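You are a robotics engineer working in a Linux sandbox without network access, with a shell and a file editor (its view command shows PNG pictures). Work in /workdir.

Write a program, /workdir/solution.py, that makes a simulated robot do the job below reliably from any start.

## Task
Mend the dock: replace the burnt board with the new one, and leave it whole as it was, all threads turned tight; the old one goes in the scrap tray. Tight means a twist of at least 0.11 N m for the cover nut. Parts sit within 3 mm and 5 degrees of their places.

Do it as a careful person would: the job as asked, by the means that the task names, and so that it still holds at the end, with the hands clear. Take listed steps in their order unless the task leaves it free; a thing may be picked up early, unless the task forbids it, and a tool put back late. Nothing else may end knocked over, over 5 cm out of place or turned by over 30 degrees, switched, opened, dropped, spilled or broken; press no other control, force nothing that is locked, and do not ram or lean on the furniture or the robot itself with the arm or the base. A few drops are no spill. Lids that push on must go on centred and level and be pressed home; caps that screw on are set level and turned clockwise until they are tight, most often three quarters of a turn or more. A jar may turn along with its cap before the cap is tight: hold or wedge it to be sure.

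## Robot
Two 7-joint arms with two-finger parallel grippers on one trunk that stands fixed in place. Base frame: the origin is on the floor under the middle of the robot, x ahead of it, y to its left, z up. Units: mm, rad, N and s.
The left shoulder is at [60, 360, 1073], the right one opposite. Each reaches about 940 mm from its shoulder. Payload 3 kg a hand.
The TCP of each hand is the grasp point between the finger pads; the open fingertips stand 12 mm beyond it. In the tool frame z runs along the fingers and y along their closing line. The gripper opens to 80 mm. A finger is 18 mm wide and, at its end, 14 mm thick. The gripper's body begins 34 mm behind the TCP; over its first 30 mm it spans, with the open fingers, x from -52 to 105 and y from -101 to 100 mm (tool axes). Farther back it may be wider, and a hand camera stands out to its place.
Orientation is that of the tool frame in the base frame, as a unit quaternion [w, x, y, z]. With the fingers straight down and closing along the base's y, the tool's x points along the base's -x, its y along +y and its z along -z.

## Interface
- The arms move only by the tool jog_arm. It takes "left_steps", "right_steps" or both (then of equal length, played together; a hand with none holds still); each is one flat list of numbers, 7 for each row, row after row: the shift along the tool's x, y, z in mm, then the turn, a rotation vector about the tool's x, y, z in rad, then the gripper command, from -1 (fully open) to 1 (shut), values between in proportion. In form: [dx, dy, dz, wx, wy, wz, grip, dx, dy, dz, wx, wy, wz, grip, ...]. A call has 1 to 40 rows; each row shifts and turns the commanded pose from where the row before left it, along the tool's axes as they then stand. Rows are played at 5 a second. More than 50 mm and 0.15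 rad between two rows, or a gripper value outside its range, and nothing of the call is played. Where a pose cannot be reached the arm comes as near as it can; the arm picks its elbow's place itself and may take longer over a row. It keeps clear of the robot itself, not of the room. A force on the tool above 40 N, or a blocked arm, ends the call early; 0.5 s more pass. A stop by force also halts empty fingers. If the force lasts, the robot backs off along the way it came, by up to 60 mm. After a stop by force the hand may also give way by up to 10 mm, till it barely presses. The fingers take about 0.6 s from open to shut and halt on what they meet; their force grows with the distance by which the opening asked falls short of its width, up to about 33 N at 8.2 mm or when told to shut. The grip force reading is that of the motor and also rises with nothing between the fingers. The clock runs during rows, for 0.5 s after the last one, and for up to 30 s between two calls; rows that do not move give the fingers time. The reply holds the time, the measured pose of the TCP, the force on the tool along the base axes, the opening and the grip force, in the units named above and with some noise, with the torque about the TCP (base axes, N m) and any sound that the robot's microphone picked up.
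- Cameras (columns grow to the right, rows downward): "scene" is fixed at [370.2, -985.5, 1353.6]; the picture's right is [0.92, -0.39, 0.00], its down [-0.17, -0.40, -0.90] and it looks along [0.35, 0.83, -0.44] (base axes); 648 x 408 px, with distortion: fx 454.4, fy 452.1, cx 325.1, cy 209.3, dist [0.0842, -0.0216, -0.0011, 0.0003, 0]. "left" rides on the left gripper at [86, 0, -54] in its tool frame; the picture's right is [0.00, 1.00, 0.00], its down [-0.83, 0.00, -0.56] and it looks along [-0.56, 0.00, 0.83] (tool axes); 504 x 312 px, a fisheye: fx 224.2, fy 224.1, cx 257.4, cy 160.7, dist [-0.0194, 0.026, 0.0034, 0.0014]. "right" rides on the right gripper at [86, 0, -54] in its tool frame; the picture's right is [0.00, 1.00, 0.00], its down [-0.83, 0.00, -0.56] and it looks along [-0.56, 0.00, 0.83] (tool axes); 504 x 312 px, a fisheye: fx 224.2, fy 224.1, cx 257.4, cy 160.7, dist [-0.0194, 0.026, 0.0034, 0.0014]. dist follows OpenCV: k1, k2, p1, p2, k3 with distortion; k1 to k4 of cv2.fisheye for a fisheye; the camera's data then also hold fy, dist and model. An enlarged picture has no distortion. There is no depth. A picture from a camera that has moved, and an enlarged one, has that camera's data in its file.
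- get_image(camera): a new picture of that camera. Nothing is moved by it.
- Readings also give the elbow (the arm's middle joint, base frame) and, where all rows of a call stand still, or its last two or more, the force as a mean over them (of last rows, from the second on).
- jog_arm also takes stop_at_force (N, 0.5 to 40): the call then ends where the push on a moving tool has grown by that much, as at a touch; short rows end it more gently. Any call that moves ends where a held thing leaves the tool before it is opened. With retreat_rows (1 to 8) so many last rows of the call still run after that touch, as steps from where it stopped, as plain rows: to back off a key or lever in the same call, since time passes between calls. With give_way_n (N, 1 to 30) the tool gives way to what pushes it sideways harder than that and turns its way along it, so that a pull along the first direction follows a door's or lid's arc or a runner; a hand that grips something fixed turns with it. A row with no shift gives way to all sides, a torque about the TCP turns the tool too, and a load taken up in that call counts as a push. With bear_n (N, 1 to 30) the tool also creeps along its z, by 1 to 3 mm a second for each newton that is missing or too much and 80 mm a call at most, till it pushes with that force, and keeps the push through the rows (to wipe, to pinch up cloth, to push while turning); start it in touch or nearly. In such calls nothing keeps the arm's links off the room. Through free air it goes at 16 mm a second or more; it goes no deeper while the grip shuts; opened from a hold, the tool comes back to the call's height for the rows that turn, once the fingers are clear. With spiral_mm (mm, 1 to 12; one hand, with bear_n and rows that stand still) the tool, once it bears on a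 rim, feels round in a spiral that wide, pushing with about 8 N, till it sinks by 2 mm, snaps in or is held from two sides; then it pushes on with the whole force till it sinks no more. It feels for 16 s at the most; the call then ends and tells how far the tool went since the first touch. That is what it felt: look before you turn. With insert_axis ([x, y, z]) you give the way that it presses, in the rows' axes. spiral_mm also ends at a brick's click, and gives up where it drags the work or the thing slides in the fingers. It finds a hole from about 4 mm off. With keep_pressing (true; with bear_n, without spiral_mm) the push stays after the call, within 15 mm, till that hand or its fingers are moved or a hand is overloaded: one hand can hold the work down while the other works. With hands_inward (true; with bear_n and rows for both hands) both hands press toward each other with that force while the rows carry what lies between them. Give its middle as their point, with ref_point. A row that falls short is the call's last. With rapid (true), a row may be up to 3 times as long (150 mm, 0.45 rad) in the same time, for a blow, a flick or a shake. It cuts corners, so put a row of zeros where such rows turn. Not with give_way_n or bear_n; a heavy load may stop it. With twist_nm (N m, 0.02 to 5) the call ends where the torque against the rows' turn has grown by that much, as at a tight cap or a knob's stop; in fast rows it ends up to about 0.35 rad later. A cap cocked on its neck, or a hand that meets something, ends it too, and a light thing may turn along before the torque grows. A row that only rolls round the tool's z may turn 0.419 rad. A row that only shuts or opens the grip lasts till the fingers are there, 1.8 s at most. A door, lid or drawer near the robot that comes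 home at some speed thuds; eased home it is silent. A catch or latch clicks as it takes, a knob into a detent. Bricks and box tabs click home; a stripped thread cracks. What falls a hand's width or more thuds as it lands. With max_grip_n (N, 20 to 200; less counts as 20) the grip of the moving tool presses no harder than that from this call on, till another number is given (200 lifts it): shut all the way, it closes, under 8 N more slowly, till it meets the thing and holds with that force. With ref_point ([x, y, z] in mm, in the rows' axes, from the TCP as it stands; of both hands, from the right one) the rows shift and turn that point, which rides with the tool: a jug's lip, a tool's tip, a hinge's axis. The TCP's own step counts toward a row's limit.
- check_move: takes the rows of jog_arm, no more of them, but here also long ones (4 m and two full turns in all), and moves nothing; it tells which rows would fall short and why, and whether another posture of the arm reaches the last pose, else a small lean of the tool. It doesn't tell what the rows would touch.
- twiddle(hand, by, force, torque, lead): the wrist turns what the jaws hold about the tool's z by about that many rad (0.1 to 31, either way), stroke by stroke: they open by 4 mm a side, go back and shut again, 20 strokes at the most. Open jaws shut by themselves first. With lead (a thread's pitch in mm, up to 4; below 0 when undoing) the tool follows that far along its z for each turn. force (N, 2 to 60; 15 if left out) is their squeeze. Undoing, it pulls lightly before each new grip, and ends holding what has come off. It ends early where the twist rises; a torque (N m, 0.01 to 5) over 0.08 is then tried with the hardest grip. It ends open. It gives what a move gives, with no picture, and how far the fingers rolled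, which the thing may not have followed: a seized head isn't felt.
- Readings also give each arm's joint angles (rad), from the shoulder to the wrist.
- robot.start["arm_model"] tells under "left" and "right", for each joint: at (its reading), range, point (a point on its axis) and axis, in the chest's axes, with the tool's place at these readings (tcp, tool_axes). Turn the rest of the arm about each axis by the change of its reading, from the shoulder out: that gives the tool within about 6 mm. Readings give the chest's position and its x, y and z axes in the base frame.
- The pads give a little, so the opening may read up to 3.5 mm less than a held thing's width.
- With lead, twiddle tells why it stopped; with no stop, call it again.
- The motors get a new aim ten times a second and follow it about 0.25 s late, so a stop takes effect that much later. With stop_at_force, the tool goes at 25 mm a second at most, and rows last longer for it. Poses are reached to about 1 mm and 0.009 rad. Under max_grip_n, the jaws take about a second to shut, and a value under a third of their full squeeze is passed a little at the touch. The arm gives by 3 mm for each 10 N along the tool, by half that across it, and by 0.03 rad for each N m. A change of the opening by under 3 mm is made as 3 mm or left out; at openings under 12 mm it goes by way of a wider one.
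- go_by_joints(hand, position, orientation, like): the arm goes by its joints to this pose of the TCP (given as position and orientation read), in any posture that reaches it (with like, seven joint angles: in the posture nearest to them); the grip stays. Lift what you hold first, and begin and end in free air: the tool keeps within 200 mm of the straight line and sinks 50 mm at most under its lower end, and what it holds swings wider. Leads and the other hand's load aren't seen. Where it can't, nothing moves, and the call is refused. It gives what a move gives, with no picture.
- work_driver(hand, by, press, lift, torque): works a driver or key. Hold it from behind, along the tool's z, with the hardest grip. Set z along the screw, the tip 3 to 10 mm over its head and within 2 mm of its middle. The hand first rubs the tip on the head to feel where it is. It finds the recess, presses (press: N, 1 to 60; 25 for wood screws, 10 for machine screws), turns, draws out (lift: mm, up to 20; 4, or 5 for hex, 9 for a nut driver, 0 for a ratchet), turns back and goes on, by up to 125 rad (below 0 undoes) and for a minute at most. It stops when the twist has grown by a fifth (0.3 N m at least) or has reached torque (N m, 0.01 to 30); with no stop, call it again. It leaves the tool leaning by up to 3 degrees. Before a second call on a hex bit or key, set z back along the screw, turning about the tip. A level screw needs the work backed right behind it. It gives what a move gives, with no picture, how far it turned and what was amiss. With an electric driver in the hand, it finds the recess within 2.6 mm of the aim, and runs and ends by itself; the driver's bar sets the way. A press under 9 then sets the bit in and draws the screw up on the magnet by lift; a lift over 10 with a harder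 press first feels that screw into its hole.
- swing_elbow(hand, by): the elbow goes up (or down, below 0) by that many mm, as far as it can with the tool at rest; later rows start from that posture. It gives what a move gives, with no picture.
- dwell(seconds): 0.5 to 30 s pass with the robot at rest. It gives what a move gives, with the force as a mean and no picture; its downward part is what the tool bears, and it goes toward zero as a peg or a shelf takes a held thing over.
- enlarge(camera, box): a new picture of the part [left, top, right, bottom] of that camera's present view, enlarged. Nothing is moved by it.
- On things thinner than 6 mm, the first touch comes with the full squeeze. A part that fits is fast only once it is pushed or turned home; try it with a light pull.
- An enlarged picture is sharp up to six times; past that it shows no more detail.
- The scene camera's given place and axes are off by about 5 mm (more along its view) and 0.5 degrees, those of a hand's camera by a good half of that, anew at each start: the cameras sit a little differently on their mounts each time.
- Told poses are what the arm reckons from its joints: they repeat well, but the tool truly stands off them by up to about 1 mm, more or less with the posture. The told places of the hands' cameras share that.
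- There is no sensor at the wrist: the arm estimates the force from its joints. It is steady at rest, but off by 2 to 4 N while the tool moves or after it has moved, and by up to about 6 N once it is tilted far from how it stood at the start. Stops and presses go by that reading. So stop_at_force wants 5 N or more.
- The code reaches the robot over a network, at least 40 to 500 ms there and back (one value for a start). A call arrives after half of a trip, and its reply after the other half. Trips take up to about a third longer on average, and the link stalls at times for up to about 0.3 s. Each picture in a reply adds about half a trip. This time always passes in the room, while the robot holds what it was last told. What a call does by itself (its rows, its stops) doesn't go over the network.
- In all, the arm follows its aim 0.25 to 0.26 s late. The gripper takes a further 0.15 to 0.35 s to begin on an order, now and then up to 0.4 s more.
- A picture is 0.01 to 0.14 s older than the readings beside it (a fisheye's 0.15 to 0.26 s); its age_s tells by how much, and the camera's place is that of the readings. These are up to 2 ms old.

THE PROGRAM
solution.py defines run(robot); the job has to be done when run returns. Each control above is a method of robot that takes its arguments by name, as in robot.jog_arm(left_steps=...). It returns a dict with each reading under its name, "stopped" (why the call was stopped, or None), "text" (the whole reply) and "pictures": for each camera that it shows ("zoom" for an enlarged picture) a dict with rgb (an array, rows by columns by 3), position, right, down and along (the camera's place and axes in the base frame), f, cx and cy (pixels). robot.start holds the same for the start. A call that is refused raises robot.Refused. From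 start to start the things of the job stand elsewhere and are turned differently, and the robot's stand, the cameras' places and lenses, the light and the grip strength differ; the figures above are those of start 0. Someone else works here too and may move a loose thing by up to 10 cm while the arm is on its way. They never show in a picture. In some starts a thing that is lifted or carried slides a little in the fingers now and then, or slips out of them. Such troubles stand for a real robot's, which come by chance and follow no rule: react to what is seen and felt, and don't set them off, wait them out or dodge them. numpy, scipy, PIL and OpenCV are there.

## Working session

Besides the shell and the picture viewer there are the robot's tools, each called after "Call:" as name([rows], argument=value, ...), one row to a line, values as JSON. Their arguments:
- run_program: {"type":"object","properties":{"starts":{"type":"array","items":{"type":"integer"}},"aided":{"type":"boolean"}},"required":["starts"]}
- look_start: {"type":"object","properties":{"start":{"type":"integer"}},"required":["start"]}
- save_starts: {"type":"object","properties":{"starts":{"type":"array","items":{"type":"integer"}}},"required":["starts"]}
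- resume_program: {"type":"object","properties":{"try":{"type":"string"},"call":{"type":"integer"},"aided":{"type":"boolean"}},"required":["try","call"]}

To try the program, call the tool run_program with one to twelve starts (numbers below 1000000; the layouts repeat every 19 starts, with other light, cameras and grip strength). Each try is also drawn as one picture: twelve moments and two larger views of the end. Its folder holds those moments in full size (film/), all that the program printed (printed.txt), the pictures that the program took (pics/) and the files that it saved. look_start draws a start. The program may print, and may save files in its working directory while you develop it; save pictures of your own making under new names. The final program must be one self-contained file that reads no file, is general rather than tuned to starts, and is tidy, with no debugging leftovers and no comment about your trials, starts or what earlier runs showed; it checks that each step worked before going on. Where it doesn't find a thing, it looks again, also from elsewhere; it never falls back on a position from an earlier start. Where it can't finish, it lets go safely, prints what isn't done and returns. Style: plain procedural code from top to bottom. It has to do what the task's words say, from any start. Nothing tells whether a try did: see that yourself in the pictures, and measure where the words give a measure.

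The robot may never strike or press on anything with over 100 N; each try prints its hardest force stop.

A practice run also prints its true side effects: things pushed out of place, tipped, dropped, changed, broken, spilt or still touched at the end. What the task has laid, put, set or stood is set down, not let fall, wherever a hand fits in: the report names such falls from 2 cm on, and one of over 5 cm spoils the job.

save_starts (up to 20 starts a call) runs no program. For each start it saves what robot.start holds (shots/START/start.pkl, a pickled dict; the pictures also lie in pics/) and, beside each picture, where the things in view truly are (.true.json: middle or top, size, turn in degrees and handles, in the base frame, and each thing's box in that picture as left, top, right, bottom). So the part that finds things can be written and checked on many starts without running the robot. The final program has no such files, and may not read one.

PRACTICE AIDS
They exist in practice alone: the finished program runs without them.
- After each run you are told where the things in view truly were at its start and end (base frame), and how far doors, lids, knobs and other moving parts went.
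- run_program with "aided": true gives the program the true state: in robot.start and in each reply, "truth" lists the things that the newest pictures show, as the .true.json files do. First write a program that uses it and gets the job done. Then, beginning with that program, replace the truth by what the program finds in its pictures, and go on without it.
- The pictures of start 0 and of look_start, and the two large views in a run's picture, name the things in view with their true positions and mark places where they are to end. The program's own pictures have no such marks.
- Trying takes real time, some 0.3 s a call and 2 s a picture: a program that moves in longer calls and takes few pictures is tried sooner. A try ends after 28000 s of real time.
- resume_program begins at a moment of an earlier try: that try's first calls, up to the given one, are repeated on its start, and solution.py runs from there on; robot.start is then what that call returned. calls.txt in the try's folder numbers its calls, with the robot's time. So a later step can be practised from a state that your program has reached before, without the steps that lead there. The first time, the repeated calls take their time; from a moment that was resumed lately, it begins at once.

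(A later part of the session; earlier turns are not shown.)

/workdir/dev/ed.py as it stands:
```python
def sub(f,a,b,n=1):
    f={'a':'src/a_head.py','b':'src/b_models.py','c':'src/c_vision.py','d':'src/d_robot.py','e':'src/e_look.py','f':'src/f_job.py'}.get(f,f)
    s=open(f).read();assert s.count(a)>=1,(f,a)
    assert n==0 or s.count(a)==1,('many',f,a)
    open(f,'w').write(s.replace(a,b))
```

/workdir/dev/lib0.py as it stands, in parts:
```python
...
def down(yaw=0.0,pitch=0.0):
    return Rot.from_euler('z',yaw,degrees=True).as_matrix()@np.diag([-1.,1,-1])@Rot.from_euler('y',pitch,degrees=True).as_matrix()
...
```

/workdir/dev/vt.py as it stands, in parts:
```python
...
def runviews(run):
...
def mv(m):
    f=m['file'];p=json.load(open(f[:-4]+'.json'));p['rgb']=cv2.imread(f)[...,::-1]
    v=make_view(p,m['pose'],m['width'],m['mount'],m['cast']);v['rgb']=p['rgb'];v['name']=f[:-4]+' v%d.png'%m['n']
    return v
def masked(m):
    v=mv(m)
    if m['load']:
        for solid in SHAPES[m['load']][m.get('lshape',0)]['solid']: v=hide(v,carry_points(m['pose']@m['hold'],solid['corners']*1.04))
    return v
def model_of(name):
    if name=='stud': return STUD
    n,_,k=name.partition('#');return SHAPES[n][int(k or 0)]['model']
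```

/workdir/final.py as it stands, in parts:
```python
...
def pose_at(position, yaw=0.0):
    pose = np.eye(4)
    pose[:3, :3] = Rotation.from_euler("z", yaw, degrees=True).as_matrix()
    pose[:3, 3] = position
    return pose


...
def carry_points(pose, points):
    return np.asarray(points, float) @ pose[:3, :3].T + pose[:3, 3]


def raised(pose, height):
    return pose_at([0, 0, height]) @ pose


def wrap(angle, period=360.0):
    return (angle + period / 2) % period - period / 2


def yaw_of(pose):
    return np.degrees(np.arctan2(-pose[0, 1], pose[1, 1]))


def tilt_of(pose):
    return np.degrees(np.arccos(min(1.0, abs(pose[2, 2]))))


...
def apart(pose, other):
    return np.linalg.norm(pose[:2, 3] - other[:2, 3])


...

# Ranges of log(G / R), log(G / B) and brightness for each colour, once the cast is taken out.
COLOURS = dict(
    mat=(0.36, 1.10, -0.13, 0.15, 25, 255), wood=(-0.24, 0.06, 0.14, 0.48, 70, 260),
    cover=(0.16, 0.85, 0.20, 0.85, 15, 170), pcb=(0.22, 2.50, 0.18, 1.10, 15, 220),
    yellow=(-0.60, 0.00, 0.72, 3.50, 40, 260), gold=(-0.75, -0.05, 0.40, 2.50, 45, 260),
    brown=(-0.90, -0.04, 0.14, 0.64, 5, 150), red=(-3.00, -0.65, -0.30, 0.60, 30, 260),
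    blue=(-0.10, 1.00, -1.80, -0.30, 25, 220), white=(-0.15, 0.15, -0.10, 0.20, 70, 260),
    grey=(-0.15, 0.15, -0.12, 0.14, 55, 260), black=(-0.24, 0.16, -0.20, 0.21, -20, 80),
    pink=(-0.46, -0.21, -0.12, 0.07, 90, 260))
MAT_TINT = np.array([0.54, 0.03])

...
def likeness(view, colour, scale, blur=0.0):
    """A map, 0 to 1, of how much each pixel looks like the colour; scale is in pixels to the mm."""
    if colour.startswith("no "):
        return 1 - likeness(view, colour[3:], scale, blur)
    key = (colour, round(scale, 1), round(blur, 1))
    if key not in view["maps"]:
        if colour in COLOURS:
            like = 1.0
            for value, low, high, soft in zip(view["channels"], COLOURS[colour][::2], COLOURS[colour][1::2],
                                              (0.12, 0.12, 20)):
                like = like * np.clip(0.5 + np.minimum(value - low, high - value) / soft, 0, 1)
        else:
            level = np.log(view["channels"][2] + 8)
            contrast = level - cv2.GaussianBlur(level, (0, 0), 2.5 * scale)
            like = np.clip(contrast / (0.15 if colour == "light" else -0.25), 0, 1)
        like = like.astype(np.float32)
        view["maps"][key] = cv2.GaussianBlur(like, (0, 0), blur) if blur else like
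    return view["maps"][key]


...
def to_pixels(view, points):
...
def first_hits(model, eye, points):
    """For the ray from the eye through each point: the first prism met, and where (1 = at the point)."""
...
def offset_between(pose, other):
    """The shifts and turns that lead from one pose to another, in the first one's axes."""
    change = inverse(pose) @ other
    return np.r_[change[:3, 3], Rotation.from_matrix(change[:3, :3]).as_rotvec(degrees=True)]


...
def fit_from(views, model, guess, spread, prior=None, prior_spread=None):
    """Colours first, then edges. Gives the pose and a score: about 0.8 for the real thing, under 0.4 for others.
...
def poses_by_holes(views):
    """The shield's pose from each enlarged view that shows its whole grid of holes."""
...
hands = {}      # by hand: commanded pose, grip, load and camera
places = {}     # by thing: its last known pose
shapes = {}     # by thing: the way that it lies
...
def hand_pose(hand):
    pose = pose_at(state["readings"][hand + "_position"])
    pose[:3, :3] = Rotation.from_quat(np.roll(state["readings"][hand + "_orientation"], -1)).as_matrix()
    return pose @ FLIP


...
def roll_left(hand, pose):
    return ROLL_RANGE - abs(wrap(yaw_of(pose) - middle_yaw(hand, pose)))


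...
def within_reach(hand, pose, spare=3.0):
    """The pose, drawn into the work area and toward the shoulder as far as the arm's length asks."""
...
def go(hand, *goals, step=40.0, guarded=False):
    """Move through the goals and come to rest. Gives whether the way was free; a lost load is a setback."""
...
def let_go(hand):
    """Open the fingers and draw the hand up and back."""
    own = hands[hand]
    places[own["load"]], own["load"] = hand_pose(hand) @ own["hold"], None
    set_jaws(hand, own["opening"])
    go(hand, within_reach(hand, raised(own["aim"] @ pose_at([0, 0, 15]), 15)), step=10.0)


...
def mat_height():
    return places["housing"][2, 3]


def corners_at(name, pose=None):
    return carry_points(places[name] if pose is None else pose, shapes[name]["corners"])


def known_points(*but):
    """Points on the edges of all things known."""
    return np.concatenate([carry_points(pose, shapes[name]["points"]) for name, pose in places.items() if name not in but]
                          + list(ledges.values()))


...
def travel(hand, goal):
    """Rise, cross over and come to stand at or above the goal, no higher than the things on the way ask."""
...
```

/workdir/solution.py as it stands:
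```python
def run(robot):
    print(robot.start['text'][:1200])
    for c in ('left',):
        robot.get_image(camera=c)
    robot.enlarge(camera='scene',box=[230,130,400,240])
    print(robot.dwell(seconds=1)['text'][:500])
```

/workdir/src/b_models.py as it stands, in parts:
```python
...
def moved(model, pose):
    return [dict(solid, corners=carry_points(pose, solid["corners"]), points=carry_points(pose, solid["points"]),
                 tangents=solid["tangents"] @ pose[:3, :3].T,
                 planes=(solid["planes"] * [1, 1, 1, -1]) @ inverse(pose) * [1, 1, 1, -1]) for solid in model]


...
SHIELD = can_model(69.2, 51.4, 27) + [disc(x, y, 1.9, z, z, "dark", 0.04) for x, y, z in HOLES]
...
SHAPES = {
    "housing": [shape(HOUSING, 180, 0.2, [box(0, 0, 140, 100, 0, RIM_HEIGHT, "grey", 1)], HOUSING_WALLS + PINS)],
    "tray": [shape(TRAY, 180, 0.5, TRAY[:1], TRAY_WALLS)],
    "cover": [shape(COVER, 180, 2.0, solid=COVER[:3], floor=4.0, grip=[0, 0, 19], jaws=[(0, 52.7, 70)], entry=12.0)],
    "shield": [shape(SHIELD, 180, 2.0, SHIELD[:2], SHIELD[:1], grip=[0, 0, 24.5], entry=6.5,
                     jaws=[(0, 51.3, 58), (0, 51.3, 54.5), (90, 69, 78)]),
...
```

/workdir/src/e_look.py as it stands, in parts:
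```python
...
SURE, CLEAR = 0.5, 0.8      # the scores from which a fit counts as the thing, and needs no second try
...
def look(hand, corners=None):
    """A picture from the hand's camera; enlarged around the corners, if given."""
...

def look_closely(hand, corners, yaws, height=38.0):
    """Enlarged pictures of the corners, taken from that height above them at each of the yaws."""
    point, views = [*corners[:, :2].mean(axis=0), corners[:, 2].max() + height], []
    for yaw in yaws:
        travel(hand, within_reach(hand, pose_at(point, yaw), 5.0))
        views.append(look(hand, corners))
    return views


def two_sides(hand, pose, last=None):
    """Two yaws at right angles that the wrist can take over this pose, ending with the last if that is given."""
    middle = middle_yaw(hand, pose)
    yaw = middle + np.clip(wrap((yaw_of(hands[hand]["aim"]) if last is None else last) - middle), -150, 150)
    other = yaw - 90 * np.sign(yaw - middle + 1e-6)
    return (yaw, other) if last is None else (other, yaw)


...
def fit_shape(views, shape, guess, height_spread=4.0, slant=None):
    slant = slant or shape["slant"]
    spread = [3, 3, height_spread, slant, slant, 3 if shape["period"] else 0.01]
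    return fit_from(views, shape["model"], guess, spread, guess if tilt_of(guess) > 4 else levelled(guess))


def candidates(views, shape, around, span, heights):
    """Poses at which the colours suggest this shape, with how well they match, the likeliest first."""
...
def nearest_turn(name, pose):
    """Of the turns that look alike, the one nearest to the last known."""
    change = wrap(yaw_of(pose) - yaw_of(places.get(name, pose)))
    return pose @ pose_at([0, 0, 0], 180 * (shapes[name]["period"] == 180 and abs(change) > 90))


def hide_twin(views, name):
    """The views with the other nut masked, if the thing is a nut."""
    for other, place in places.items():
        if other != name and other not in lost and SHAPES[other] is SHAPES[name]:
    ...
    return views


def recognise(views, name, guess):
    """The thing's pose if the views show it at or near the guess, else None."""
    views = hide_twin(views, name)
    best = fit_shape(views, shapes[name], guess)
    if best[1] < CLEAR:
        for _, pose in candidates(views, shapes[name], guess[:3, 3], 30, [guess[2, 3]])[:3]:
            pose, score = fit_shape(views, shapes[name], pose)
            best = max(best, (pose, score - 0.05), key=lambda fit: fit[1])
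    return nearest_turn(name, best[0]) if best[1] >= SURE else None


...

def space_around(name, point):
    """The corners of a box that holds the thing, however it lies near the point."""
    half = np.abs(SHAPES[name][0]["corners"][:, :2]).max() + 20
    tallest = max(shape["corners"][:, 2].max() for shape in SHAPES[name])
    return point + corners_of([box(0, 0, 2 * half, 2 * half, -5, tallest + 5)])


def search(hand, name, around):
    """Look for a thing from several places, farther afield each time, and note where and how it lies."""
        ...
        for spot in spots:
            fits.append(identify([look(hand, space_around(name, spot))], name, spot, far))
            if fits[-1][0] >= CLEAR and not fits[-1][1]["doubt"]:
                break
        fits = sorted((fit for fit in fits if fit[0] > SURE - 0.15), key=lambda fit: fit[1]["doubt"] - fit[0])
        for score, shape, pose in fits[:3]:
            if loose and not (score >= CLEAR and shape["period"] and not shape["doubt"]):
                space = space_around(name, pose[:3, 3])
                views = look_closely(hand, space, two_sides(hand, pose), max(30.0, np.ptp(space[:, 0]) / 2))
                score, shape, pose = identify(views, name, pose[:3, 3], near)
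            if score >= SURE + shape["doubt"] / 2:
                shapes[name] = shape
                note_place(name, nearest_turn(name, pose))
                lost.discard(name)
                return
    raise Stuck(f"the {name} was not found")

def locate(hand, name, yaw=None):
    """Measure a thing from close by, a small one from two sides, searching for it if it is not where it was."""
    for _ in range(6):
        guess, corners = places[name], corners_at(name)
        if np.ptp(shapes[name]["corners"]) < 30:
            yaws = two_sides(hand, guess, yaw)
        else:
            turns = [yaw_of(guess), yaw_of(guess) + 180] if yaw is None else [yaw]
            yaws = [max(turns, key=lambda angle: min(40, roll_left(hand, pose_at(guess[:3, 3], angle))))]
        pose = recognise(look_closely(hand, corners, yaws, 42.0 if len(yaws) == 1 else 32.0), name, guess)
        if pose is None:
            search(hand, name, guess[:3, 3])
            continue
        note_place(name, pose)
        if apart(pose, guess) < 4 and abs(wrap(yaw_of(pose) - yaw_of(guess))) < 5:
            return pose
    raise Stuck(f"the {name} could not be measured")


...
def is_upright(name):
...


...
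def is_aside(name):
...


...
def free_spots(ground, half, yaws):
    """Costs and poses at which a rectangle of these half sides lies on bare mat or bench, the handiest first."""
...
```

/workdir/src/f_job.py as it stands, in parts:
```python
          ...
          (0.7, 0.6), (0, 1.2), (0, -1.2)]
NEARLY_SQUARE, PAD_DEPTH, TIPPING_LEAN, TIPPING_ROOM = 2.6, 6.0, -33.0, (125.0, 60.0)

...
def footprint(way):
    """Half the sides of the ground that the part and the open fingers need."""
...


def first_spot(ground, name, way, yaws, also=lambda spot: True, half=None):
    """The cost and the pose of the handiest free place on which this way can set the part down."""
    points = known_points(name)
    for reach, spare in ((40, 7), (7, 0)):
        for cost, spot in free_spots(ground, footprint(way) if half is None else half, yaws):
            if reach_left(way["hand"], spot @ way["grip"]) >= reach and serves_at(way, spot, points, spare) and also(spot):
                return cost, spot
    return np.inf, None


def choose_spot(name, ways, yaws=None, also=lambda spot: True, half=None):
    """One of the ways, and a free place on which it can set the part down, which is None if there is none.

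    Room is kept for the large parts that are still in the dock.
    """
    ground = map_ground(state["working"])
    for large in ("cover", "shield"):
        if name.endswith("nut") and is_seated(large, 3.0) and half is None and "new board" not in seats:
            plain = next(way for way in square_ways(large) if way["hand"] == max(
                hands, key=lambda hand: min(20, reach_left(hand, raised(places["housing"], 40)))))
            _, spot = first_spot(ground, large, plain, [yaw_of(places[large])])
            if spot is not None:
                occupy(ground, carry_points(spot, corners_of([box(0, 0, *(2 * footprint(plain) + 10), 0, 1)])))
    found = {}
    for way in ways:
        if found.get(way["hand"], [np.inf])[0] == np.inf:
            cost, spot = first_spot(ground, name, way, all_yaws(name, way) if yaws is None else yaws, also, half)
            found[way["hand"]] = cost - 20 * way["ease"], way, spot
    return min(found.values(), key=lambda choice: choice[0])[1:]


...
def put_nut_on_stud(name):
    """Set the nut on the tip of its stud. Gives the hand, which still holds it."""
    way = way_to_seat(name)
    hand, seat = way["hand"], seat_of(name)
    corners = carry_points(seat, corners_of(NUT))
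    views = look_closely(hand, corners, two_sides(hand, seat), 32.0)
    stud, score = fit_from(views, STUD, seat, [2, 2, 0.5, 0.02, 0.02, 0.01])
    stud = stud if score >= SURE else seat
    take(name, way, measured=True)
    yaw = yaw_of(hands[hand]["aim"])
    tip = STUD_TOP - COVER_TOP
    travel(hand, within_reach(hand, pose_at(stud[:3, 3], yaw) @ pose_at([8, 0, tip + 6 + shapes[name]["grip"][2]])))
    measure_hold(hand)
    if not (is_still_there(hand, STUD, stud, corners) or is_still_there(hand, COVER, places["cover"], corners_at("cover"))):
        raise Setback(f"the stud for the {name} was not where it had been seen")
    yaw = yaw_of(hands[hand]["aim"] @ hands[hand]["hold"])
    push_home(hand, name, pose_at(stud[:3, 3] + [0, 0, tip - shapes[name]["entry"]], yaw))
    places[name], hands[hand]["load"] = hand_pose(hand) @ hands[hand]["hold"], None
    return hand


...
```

View /tmp/m/a.png

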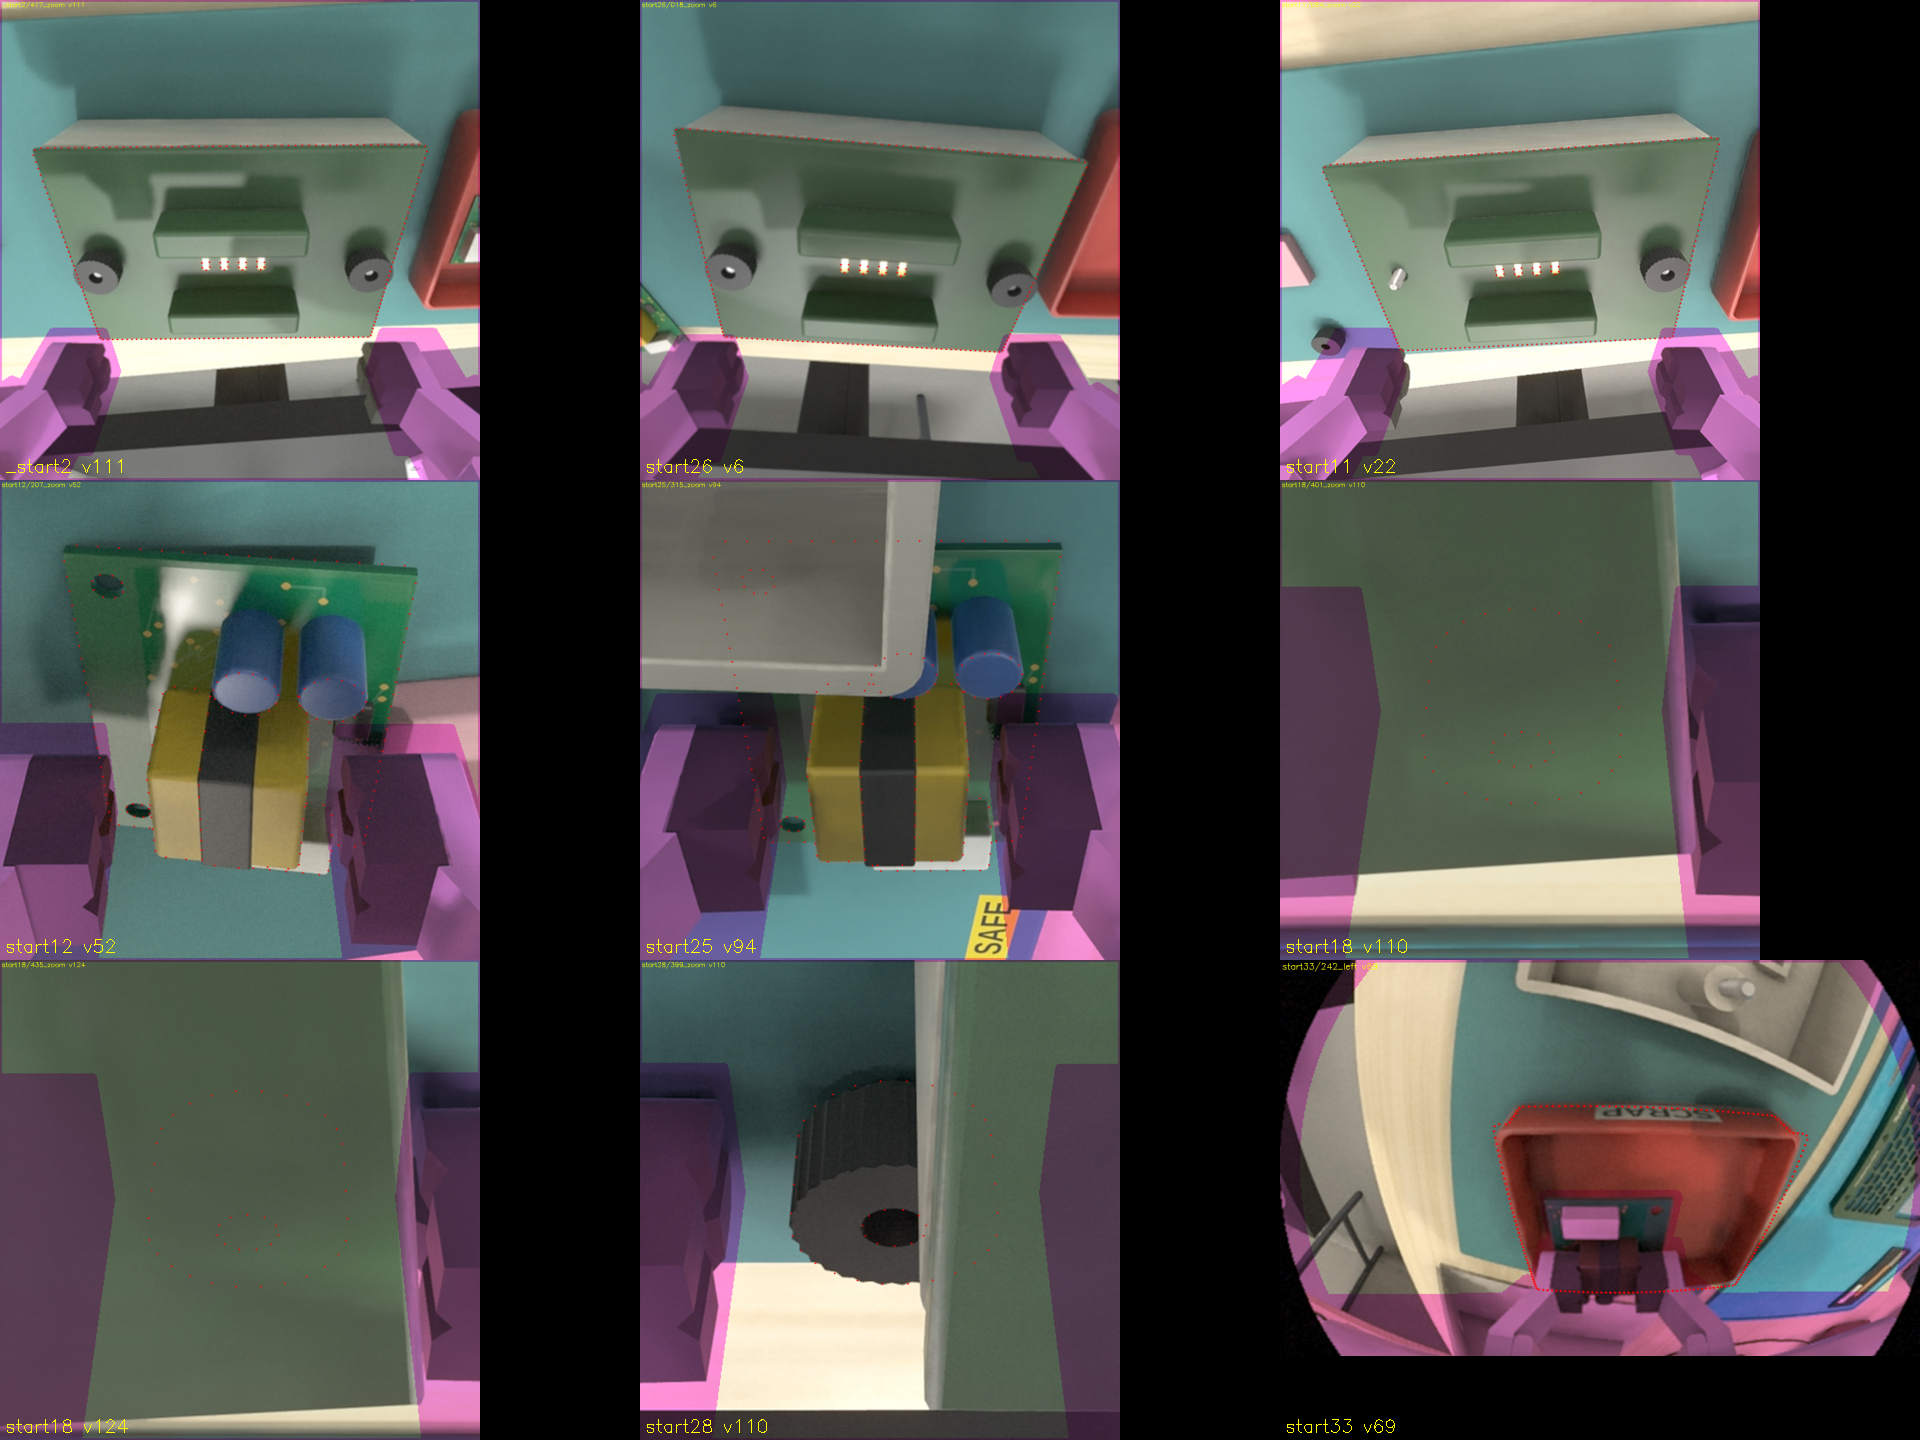

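```bash
cd /workdir && cat > /tmp/gl.py <<'E'
exec(open('/workdir/dev/vt.py').read())
for run,ns in (('023_start26',(59,62,78,81,75)),('019_start12',(52,))):
    meta=runviews(run)
    for n in ns:
        m=meta[n];v=mv(m);b=max(m['fits'],key=lambda f:f['score'])
        P=carry_points(b['pose'],[[x,17,1.6] for x in (18,8,-2,-12,-20)]+[[28,y,1.6] for y in (8,-2,-12)]+[[x,-19,1.6] for x in (20,0)]+[[35,0,0],[20,26,0]])
        px=to_pixels(v,P);print(n,' '.join('(%.2f %.2f %d)'%tuple(cv2.blur(c,(5,5))[int(p[1]),int(p[0])] for c in v['channels']) for p in px))
E
OMP_NUM_THREADS=1 python3 /tmp/gl.py; cat dev/t6.py | head -40
```

```text
59 (0.18 0.16 153) (0.17 0.16 152) (0.18 0.16 148) (0.24 0.20 150) (0.27 0.22 150) (0.11 0.12 144) (1.55 0.44 48) (1.18 0.48 73) (0.50 0.34 74) (0.24 0.20 101) (0.48 0.03 80) (0.46 0.03 122)
62 (0.18 0.17 147) (0.18 0.16 146) (0.19 0.17 142) (0.24 0.20 143) (0.26 0.21 142) (0.10 0.10 176) (0.47 0.27 93) (0.77 0.39 79) (0.47 0.33 73) (0.21 0.19 88) (0.48 0.03 78) (0.46 0.03 115)
78 (0.20 0.17 118) (0.19 0.16 116) (0.19 0.17 116) (0.24 0.20 120) (0.29 0.23 121) (0.14 0.13 99) (0.12 0.11 111) (1.27 0.43 30) (0.04 0.07 145) (0.02 0.05 165) (0.48 0.02 70) (0.48 0.03 94)
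81 (0.21 0.18 124) (0.21 0.18 123) (0.21 0.17 121) (0.24 0.19 124) (0.28 0.22 126) (0.07 0.08 176) (0.10 0.10 123) (1.35 0.44 31) (0.05 0.08 135) (0.02 0.05 172) (0.49 0.03 86) (0.49 0.03 100)
75 (0.70 0.44 71) (0.65 0.41 68) (0.69 0.43 70) (0.77 0.46 80) (0.85 0.48 86) (0.42 0.32 57) (0.31 -0.43 75) (0.28 -0.43 76) (0.35 0.28 55) (0.42 0.31 61) (0.56 0.03 54) (0.57 0.03 85)
52 (0.76 0.47 50) (0.48 0.38 45) (0.07 0.13 105) (0.08 0.14 114) (0.11 0.16 113) (0.08 0.13 128) (1.65 0.45 64) (1.54 0.49 92) (1.52 0.57 81) (0.70 0.48 23) (0.52 0.02 90) (0.49 0.04 69)
exec(open('/workdir/dev/vt.py').read())
from multiprocessing import Pool
cv2.setNumThreads(1)
def job(a):
    run,m=a;out=[]
    b=max(m['fits'],key=lambda f:f['score'])
    if b['score']<0.45 and b['name']!='stud': return out
    v=masked(m) if m['load'] and b['name'] in('housing','tray') else mv(m)
    t=time.time();p,s=fit_from([v],model_of(b['name']),b['guess'],b['spread'],b['prior'],b['prior_spread'])
    return [(b['name'],run,m['n'],b['score'],s,offset_between(b['pose'],p),time.time()-t,m['load'],p)]
J=[(r,m) for r in ('014_start1','014_start3','014_start10','014_start15') for m in runviews(r) if m['fits']]
R=sum(Pool(os.cpu_count()).map(job,J),[])
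for n in sorted(set(r[0] for r in R)):
    X=[r for r in R if r[0]==n];d=np.array([r[5] for r in X])
    print(n,len(X),'old %.2f new %.2f min %.2f'%(np.mean([r[3] for r in X]),np.mean([r[4] for r in X]),min(r[4] for r in X)),'dmed',np.median(abs(d),0),'t %.2f'%np.mean([r[6] for r in X]))
    for r in X:
        if abs(r[5][:3]).max()>0.7 or r[4]<r[3]-0.12 or n=='stud': print('    ',r[1],r[2],'%.2f %.2f'%r[3:5],r[5],r[7],show(r[8]))
```

```bash
cd /workdir && cat > /tmp/e4.py <<'E'
exec(open('dev/ed.py').read())
# glare
sub('c','''# Ranges of log(G / R), log(G / B) and brightness for each colour, once the cast is taken out.
''','''# Ranges of log(G / R), log(G / B) and brightness for each colour, once the cast is taken out.
# The glossy boards have a second, paler range for where they mirror a lamp.
''')
sub('c','''pcb=(0.22, 2.50, 0.18, 1.10, 15, 220),
''','''pink=(-0.46, -0.21, -0.12, 0.07, 90, 260),
    pcb=(0.22, 2.50, 0.18, 1.10, 15, 220, 0.10, 0.40, 0.10, 0.40, 80, 220),
''')
sub('c',''',
    pink=(-0.46, -0.21, -0.12, 0.07, 90, 260))''',')')
sub('c','''            like = 1.0
            for value, low, high, soft in zip(view["channels"], COLOURS[colour][::2], COLOURS[colour][1::2],
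                                              (0.12, 0.12, 20)):
                like = like * np.clip(0.5 + np.minimum(value - low, high - value) / soft, 0, 1)
''','''            like = np.max([np.prod([np.clip(0.5 + np.minimum(value - low, high - value) / soft, 0, 1)
                                    for value, (low, high), soft in zip(view["channels"], ranges, (0.12, 0.12, 20))], axis=0)
                           for ranges in np.reshape(COLOURS[colour], (-1, 3, 2)).tolist()], axis=0)
''')
# free sight
sub('e','''def look_closely(hand, corners, yaws, height=38.0):
    """Enlarged pictures of the corners, taken from that height above them at each of the yaws."""
    point, views = [*corners[:, :2].mean(axis=0), corners[:, 2].max() + height], []
    for yaw in yaws:
        travel(hand, within_reach(hand, pose_at(point, yaw), 5.0))
        views.append(look(hand, corners))
    return views
''','''def look_closely(hand, name, corners, yaws, height):
    """Enlarged pictures of the corners from that height above them, at the yaws or as near as leaves the sight free."""
    point, inner = [*corners[:, :2].mean(axis=0), corners[:, 2].max() + height], (corners + corners.mean(axis=0)) / 2
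    others = [solid for other, place in places.items() if other != name for solid in moved(shapes[other]["solid"], place)]
    views, used = [], []
    for yaw in yaws:
        choices = []
        for swing in range(-180, 180, 30):
            stand = within_reach(hand, pose_at(point, yaw + swing), 5.0)
            hidden = np.mean(first_hits(others, (stand @ hands[hand]["camera"])[:3, 3], inner)[1] < 0.9)
            barred = roll_left(hand, stand) < 4 or any(abs(wrap(yaw + swing - other)) < 45 for other in used)
            choices.append((abs(swing) + 300 * hidden + 1000 * barred, stand))
        stand = min(choices, key=lambda choice: choice[0])[1]
        travel(hand, stand)
        used.append(yaw_of(stand))
        views.append(look(hand, corners))
    return views
''')
sub('e','views = look_closely(hand, space, two_sides','views = look_closely(hand, name, space, two_sides')
sub('f','views = look_closely(hand, corners, two_sides(hand, seat), 32.0)','views = look_closely(hand, "housing", corners, two_sides(hand, seat), 32.0)')
s=open('src/e_look.py').read()
a=s.index('def recognise(');b=s.index('def space_around(')
s=s[:a]+'''def could_rest(name, shape, pose):
    """Whether a thing could lie like this: not too steeply, and on the ground or over something known."""
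    height = carry_points(pose, shape["corners"])[:, 2].min() - mat_height()
    borne = height < 20 or any(apart(pose, place) < 130 for other, place in places.items() if other != name)
    return tilt_of(pose) < 40 and height > -25 and borne


def identify(views, name, around, heights, options=None):
    """The best fit near a point among the ways in which the thing can lie: score, shape and pose."""
    views, best = hide_twin(views, name), (0.0, SHAPES[name][0], None)
    for shape in options or SHAPES[name]:
        guesses = poses_by_holes(views) if shape["model"] is SHIELD else []
        guesses += [pose for _, pose in candidates(views, shape, around, 36, heights)[:3]]
        for slant in (shape["slant"], 12.0)[:1 + ("grip" in shape)]:
            for guess in guesses:
                if best[0] >= CLEAR and (best[1] is shape or best[1]["period"] and not best[1]["doubt"]):
                    break
                pose, score = fit_shape(views, shape, guess, 5.0, slant)
                score -= 0.006 * max(0.0, tilt_of(pose) - 15)
                if (score - shape["doubt"] > best[0] - best[1]["doubt"] + 0.02 * (slant > shape["slant"])
                        and could_rest(name, shape, pose)):
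                    best = score, shape, pose
    return best


def recognise(views, name, guess):
    """The thing's pose if the views show it at or near the guess, else None. A loose part may have tipped over."""
    shape = shapes[name]
    pose, score = fit_shape(hide_twin(views, name), shape, guess)
    if score < CLEAR:
        options = [shape] if is_upright(name) and not is_aside(name) else None
        other = identify(views, name, guess[:3, 3], [guess[2, 3]], options)
        if other[0] - other[1]["doubt"] > score - shape["doubt"] + 0.06:
            score, shape, pose = other
    if score < SURE + shape["doubt"] / 2:
        return None
    shapes[name] = shape
    return nearest_turn(name, pose)


'''+s[b:]
open('src/e_look.py','w').write(s)
sub('e','''    """Measure a thing from close by, a small one from two sides, searching for it if it is not where it was."""
    for _ in range(6):
        guess, corners = places[name], corners_at(name)
''','''    """Measure a thing from close by, a small one from two sides. If it is not seen, search and look from another side."""
    swings = [0, 45, -45, 90, -90, 0, 180]
    for _ in range(len(swings)):
        guess, corners = places[name], corners_at(name)
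''')
sub('e','''        pose = recognise(look_closely(hand, corners, yaws, 42.0 if len(yaws) == 1 else 32.0), name, guess)
        if pose is None:
            search(hand, name, guess[:3, 3])
            continue
''','''        views = look_closely(hand, name, corners, np.add(yaws, swings[0]), 42.0 if len(yaws) == 1 else 32.0)
        pose = recognise(views, name, guess)
        if pose is None:
            search(hand, name, guess[:3, 3])
            if apart(places[name], guess) < 8:
                swings.pop(0)
            continue
''')
# ease off
sub('d','''    """Open the fingers and draw the hand up and back."""
    own = hands[hand]
    places[own["load"]], own["load"] = hand_pose(hand) @ own["hold"], None
''','''    """Ease off, open the fingers and draw the hand up and back."""
    own = hands[hand]
    places[own["load"]], own["load"] = hand_pose(hand) @ own["hold"], None
    go(hand, raised(own["aim"], 0.8))
''')
# tipping room
sub('f','2.6, 6.0, -33.0, (125.0, 60.0)','2.6, 6.0, -33.0, (100.0, 20.0)')
sub('f','''def first_spot(ground, name, way, yaws, also=lambda spot: True, half=None):
    """The cost and the pose of the handiest free place on which this way can set the part down."""
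    points = known_points(name)
    for reach, spare in ((40, 7), (7, 0)):
        for cost, spot in free_spots(ground, footprint(way) if half is None else half, yaws):''','''def first_spot(ground, name, way, yaws, also=lambda spot: True, room=(0, 0)):
    """The cost and the pose of the handiest free place, with some room around it, on which this way can set the part."""
    points = known_points(name)
    for reach, spare, share in ((40, 7, 1.0), (7, 0, 0.3)):
        for cost, spot in free_spots(ground, footprint(way) + np.multiply(room, share), yaws):''')
sub('f','def choose_spot(name, ways, yaws=None, also=lambda spot: True, half=None):','def choose_spot(name, ways, yaws=None, also=lambda spot: True, room=(0, 0)):')
sub('f',' and half is None and ',' and ')
sub('f','else yaws, also, half)','else yaws, also, room)')
sub('f','''also=lambda spot: True, half=None):
    way, spot = choose_spot(name, ways, yaws, also, half)''','''also=lambda spot: True, room=(0, 0)):
    way, spot = choose_spot(name, ways, yaws, also, room)''')
E
python3 /tmp/e4.py; dev/build.sh; grep -n "half" src/f_job.py
cat > dev/refit.py <<'E'
# refit.py NAMEPATTERN run... : refit recorded first fits with the present code
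import re
exec(open('/workdir/dev/vt.py').read())
from multiprocessing import Pool
cv2.setNumThreads(1)
def job(a):
    run,ms,b=a
    V=[masked(m) if m['load'] and b['name'] in('housing','tray','stud') else mv(m) for m in ms]
    p,s=fit_from(V,model_of(b['name']),b['guess'],b['spread'],b['prior'],b['prior_spread'])
    return b['name']+(' held' if b['prior_spread'] is not None else ''),run,ms[-1]['n'],b['score'],s,offset_between(b['pose'],p)
J=[]
for r in sys.argv[2:]:
    r=os.path.basename(r);meta=runviews(r)
    for m in meta:
        if m['fits'] and m['fits'][0]['views'][-1]==m['n'] and re.search(sys.argv[1],m['fits'][0]['name']) and m['fits'][0]['spread'][2]!=5.0: J.append((r,[meta[k] for k in m['fits'][0]['views']],m['fits'][0]))
R=Pool(2).map(job,J)
for n in sorted(set(r[0] for r in R)):
    X=[r for r in R if r[0]==n];d=np.array([r[5] for r in X])
    print(n,len(X),'old',np.percentile([r[3] for r in X],[0,5,50]),'new',np.percentile([r[4] for r in X],[0,5,50]),'d95',np.percentile(abs(d),95,axis=0))
    for r in X:
        if abs(r[5][:3]).max()>0.7 or abs(r[4]-r[3])>0.08: print('    ',r[1],r[2],'%.2f %.2f'%r[3:5],r[5])
E
OMP_NUM_THREADS=1 python3 dev/refit.py board runs/019* runs/023*
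```

```text
1812 final.py
burnt board 91 old [0.72 0.74 0.81] new [0.73 0.76 0.82] d95 [0.29 0.1  0.41 0.32 0.21 0.06]
new board 63 old [0.42 0.49 0.85] new [0.55 0.57 0.87] d95 [0.25 0.05 0.2  0.23 0.19 0.08]
     019_start12 51 0.70 0.79 [-0.   -0.    0.03  0.08 -0.03 -0.06]
     019_start7 52 0.61 0.71 [-0.05  0.01 -0.02  0.06 -0.05  0.03]
     023_start26 59 0.46 0.63 [ 2.    0.07 -0.06  0.37 -8.16  1.01]
     023_start26 62 0.65 0.73 [-0.07  0.   -0.06  0.02 -0.01  0.  ]
     023_start26 78 0.48 0.57 [-0.02  0.   -0.02  0.1  -0.01 -0.01]
     023_start26 84 0.42 0.55 [-0.96 -0.04  0.2  -0.23 -2.44 -0.32]
     023_start26 87 0.49 0.57 [ 0.   -0.01  0.04 -0.03 -0.04 -0.02]
     023_start26 90 0.49 0.57 [-0.11  0.01 -0.07  0.1  -0.03  0.01]
     023_start31 62 0.64 0.75 [ 0.17 -0.    0.03 -0.03 -0.78 -0.05]
new board held 68 old [0.57 0.72 0.9 ] new [0.6  0.72 0.9 ] d95 [0.03 0.01 0.02 0.03 0.07 0.02]
```

```bash
cd /workdir && ls && cat dev/build.sh && wc -l src/*.py && cat dev/drop.py && cat dev/dbg.py
```

```text
__pycache__
dev
final.py
pics
runs
shots
solution.py
src
start0
#!/bin/bash
cd /workdir; cat src/[a-f]_*.py > final.py
if [ "$1" = final ]; then cp final.py solution.py; else cat final.py dev/dbg.py $2 > solution.py; fi
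python3 -c "import ast;ast.parse(open('solution.py').read())" && python3 -c "exec(open('solution.py').read())" && wc -l final.py
   59 src/a_head.py
  135 src/b_models.py
  401 src/c_vision.py
  270 src/d_robot.py
  419 src/e_look.py
  528 src/f_job.py
 1812 total


# ---- development: injected drops
_rng=[None];_dropped={};_P=0.45
_call2=call
def call(control,**k):
    h=state['working'];own=hands.get(h,{})
    if _rng[0] is None: _rng[0]=np.random.default_rng(int(abs(state['readings']['left_position'][0]*1000+state['readings']['right_position'][1]*37)))
    if control=='jog_arm' and own.get('load') and 'stop_at_force' not in k and len(k[h+'_steps'])>=7*8:
        key=own['load'],_step[0]
        if key not in _dropped:
            _dropped[key]=_rng[0].random()<_P
            if _dropped[key]:
                rows=np.reshape(k[h+'_steps'],(-1,7)).copy();n=_rng[0].integers(1,len(rows)-3)
                rows[n:,6]=1-min(80,own['width']+10)/40
                rows=rows[:n+3]
                r=_call2(control,**{h+'_steps':[float(x) for x in rows.ravel()]})
                print('DROP',key,'row',n,'at',_show(hand_pose(h)),'c%d'%_n[0]);_watch[0]=own['load']
                r=dict(r,stopped='the held thing left the tool');return r
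    r=_call2(control,**k)
    if _watch[0] and r.get('truth'):
        w={'left nut':'cover nut','right nut':'cover nut','shield':'shield can','cover':'dock cover'}.get(_watch[0],_watch[0])
        T=r['truth'];T=T.get('things',[]) if isinstance(T,dict) else T
        t=[x for x in T if isinstance(x,dict) and x.get('name')==w]
        if t: _log('TRUTH',[{a:b for a,b in x.items() if a in('centre','yaw','tilt')} for x in t]);_watch[0]=None
    return r
_step=[None];_watch=[None]
_att=attempts
def attempts(step,name):
    _step[0]=step.__name__,name
    return _att(step,name)


# ---- development logging
import time as _t, sys as _sys, traceback as _tb
np.set_printoptions(precision=2,suppress=True,linewidth=200)
def _show(p): return 'None' if p is None else '%.1f %.1f %.1f y%.1f t%.1f'%(*p[:3,3],yaw_of(p),tilt_of(p))
def _mname(model):
    if model is STUD: return 'stud'
    for k,t in SHAPES.items():
        for i,sh in enumerate(t):
            if sh['model'] is model: return k+('#%d'%i if i else '')
    return '..'
def _fmt(a):
    if isinstance(a,np.ndarray): return '['+_show(a)+']' if a.shape==(4,4) else str(a) if a.size<7 else '..'
    if isinstance(a,dict):
        if 'hand' in a: return '{%s turn%s op%s odd%s tilt%.0f}'%(a['hand'],a.get('turn'),a['opening'],a.get('odd'),tilt_of(a['pose']) if 'pose' in a else 0)
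        if 'model' in a: return _mname(a['model'])
        return 'v%s'%a.get('n','')
    if isinstance(a,list) and a and isinstance(a[0],dict) and 'hand' in a[0]: return '%d ways'%len(a)
    if isinstance(a,list): return _mname(a) if not(a and isinstance(a[0],dict) and 'told' in a[0]) else 'v'+'+'.join(str(v['n']) for v in a)
    if isinstance(a,tuple): return '('+', '.join(_fmt(x) for x in a)+')'
    if isinstance(a,float): return '%.2f'%a
    if callable(a): return ''
    return str(a)
_depth=[0];_n=[0];_quiet=[0]
def _log(*a): print('%6.1f'%state['readings']['clock'],' '*_depth[0]+' '.join(str(x) for x in a))
def _wrap(name,enter=False):
    f=globals()[name]
    def g(*a,**k):
        if enter: _log('>',name,*[_fmt(x) for x in a],'c%d'%_n[0],'q3=%.2f'%state['readings'][state['working']+'_joint angles'][2])
        _depth[0]+=1;_quiet[0]+=name=='identify'
        try: r=f(*a,**k)
        finally: _depth[0]-=1;_quiet[0]-=name=='identify'
        if not enter or r is not None: _log(name,*([] if enter else [_fmt(x) for x in a]),'->',_fmt(r))
        return r
    g.__name__=name;globals()[name]=g
_call=call
def call(control,**k):
    r=_call(control,**k);_n[0]+=1
    if control=='twiddle': _log('twiddle',k['by'],r['stopped'],r.get('fingers rolled'),_show(hand_pose(k['hand'])),jaw_width(k['hand']))
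    elif r.get('stopped') or any('reach' in x for x in r):
        h=state['working'];s=r['stopped'] or ''
        _log('  stop:','touch' if 'as much as was asked' in s else s.split('): ')[-1][:60],[x for x in r if 'reach' in x] or '',_show(hand_pose(h)),jaw_width(h),'F',r.get(h+'_force'))
    return r
_look=look;_meta=[]
def look(hand,corners=None):
    v=_look(hand,corners);v['n']=len(_meta);o=hands[hand]
    _meta.append(dict(n=v['n'],hand=hand,pose=hand_pose(hand),width=jaw_width(hand),mount=o['mount'],cast=o['cast'],told=v['told'],load=o['load'],hold=o.get('hold'),clock=state['readings']['clock'],fits=[],
        lshape=[s is shapes[o['load']] for s in SHAPES[o['load']]].index(True) if o['load'] else 0,places=dict(places),shapes={k:[s is x for s in SHAPES[k]].index(True) for k,x in shapes.items()}))
    return v
_ff=fit_from
def fit_from(views,model,guess,spread,prior=None,prior_spread=None):
    r=_ff(views,model,guess,spread,prior,prior_spread);nm=_mname(model)
    for v in views: _meta[v['n']]['fits'].append(dict(name=nm,guess=guess,pose=r[0],score=r[1],spread=spread,prior=prior,prior_spread=prior_spread,views=[w['n'] for w in views]))
    if not _quiet[0]: _log('  fit',_fmt(views),nm,_show(r[0]),'s%.2f'%r[1])
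    return r
_mh=measure_hold
def measure_hold(hand):
    b=hands[hand]['hold']
    try: _mh(hand)
    finally: _log('hold',_show(inverse(hands[hand]['hold'])),'change',offset_between(b,hands[hand]['hold']))
_al=align
def align(hand,goal,tolerance=0.4):
    n=_n[0];_al(hand,goal,tolerance);_log('align',_n[0]-n,offset_between(goal,hand_pose(hand))[:3])
_is=is_seated
def is_seated(name,slack=1.0):
    r=_is(name,slack)
    if slack<2: _log('SEATED',name,r,offset_between(seat_of(name),places[name]))
    return r
for _k in 'unscrew set_aside scrap fit screw_on close_on set_down lay_in_tray fit_in_dock push_home calibrate feel_height search find_dock park move_to_spot turn_over make_room unwind'.split(): _wrap(_k,True)
for _k in 'lower choose_spot solve_mount raise_camera identify close_range_bias'.split(): _wrap(_k)
_run=run
def run(robot):
    import pickle,io,contextlib
    t=_t.time();buf=open('log.txt','w',buffering=1)
    with contextlib.redirect_stdout(buf):
        try: _run(robot)
        except BaseException: print(_tb.format_exc())
    buf.close();pickle.dump(_meta,open('meta.pkl','wb'))
    L=open('log.txt').read().split('\n')
    print('\n'.join(l for l in L if l and not l[:6].replace('.','').strip().isdigit())[-1200:]);print('real',round(_t.time()-t))
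```

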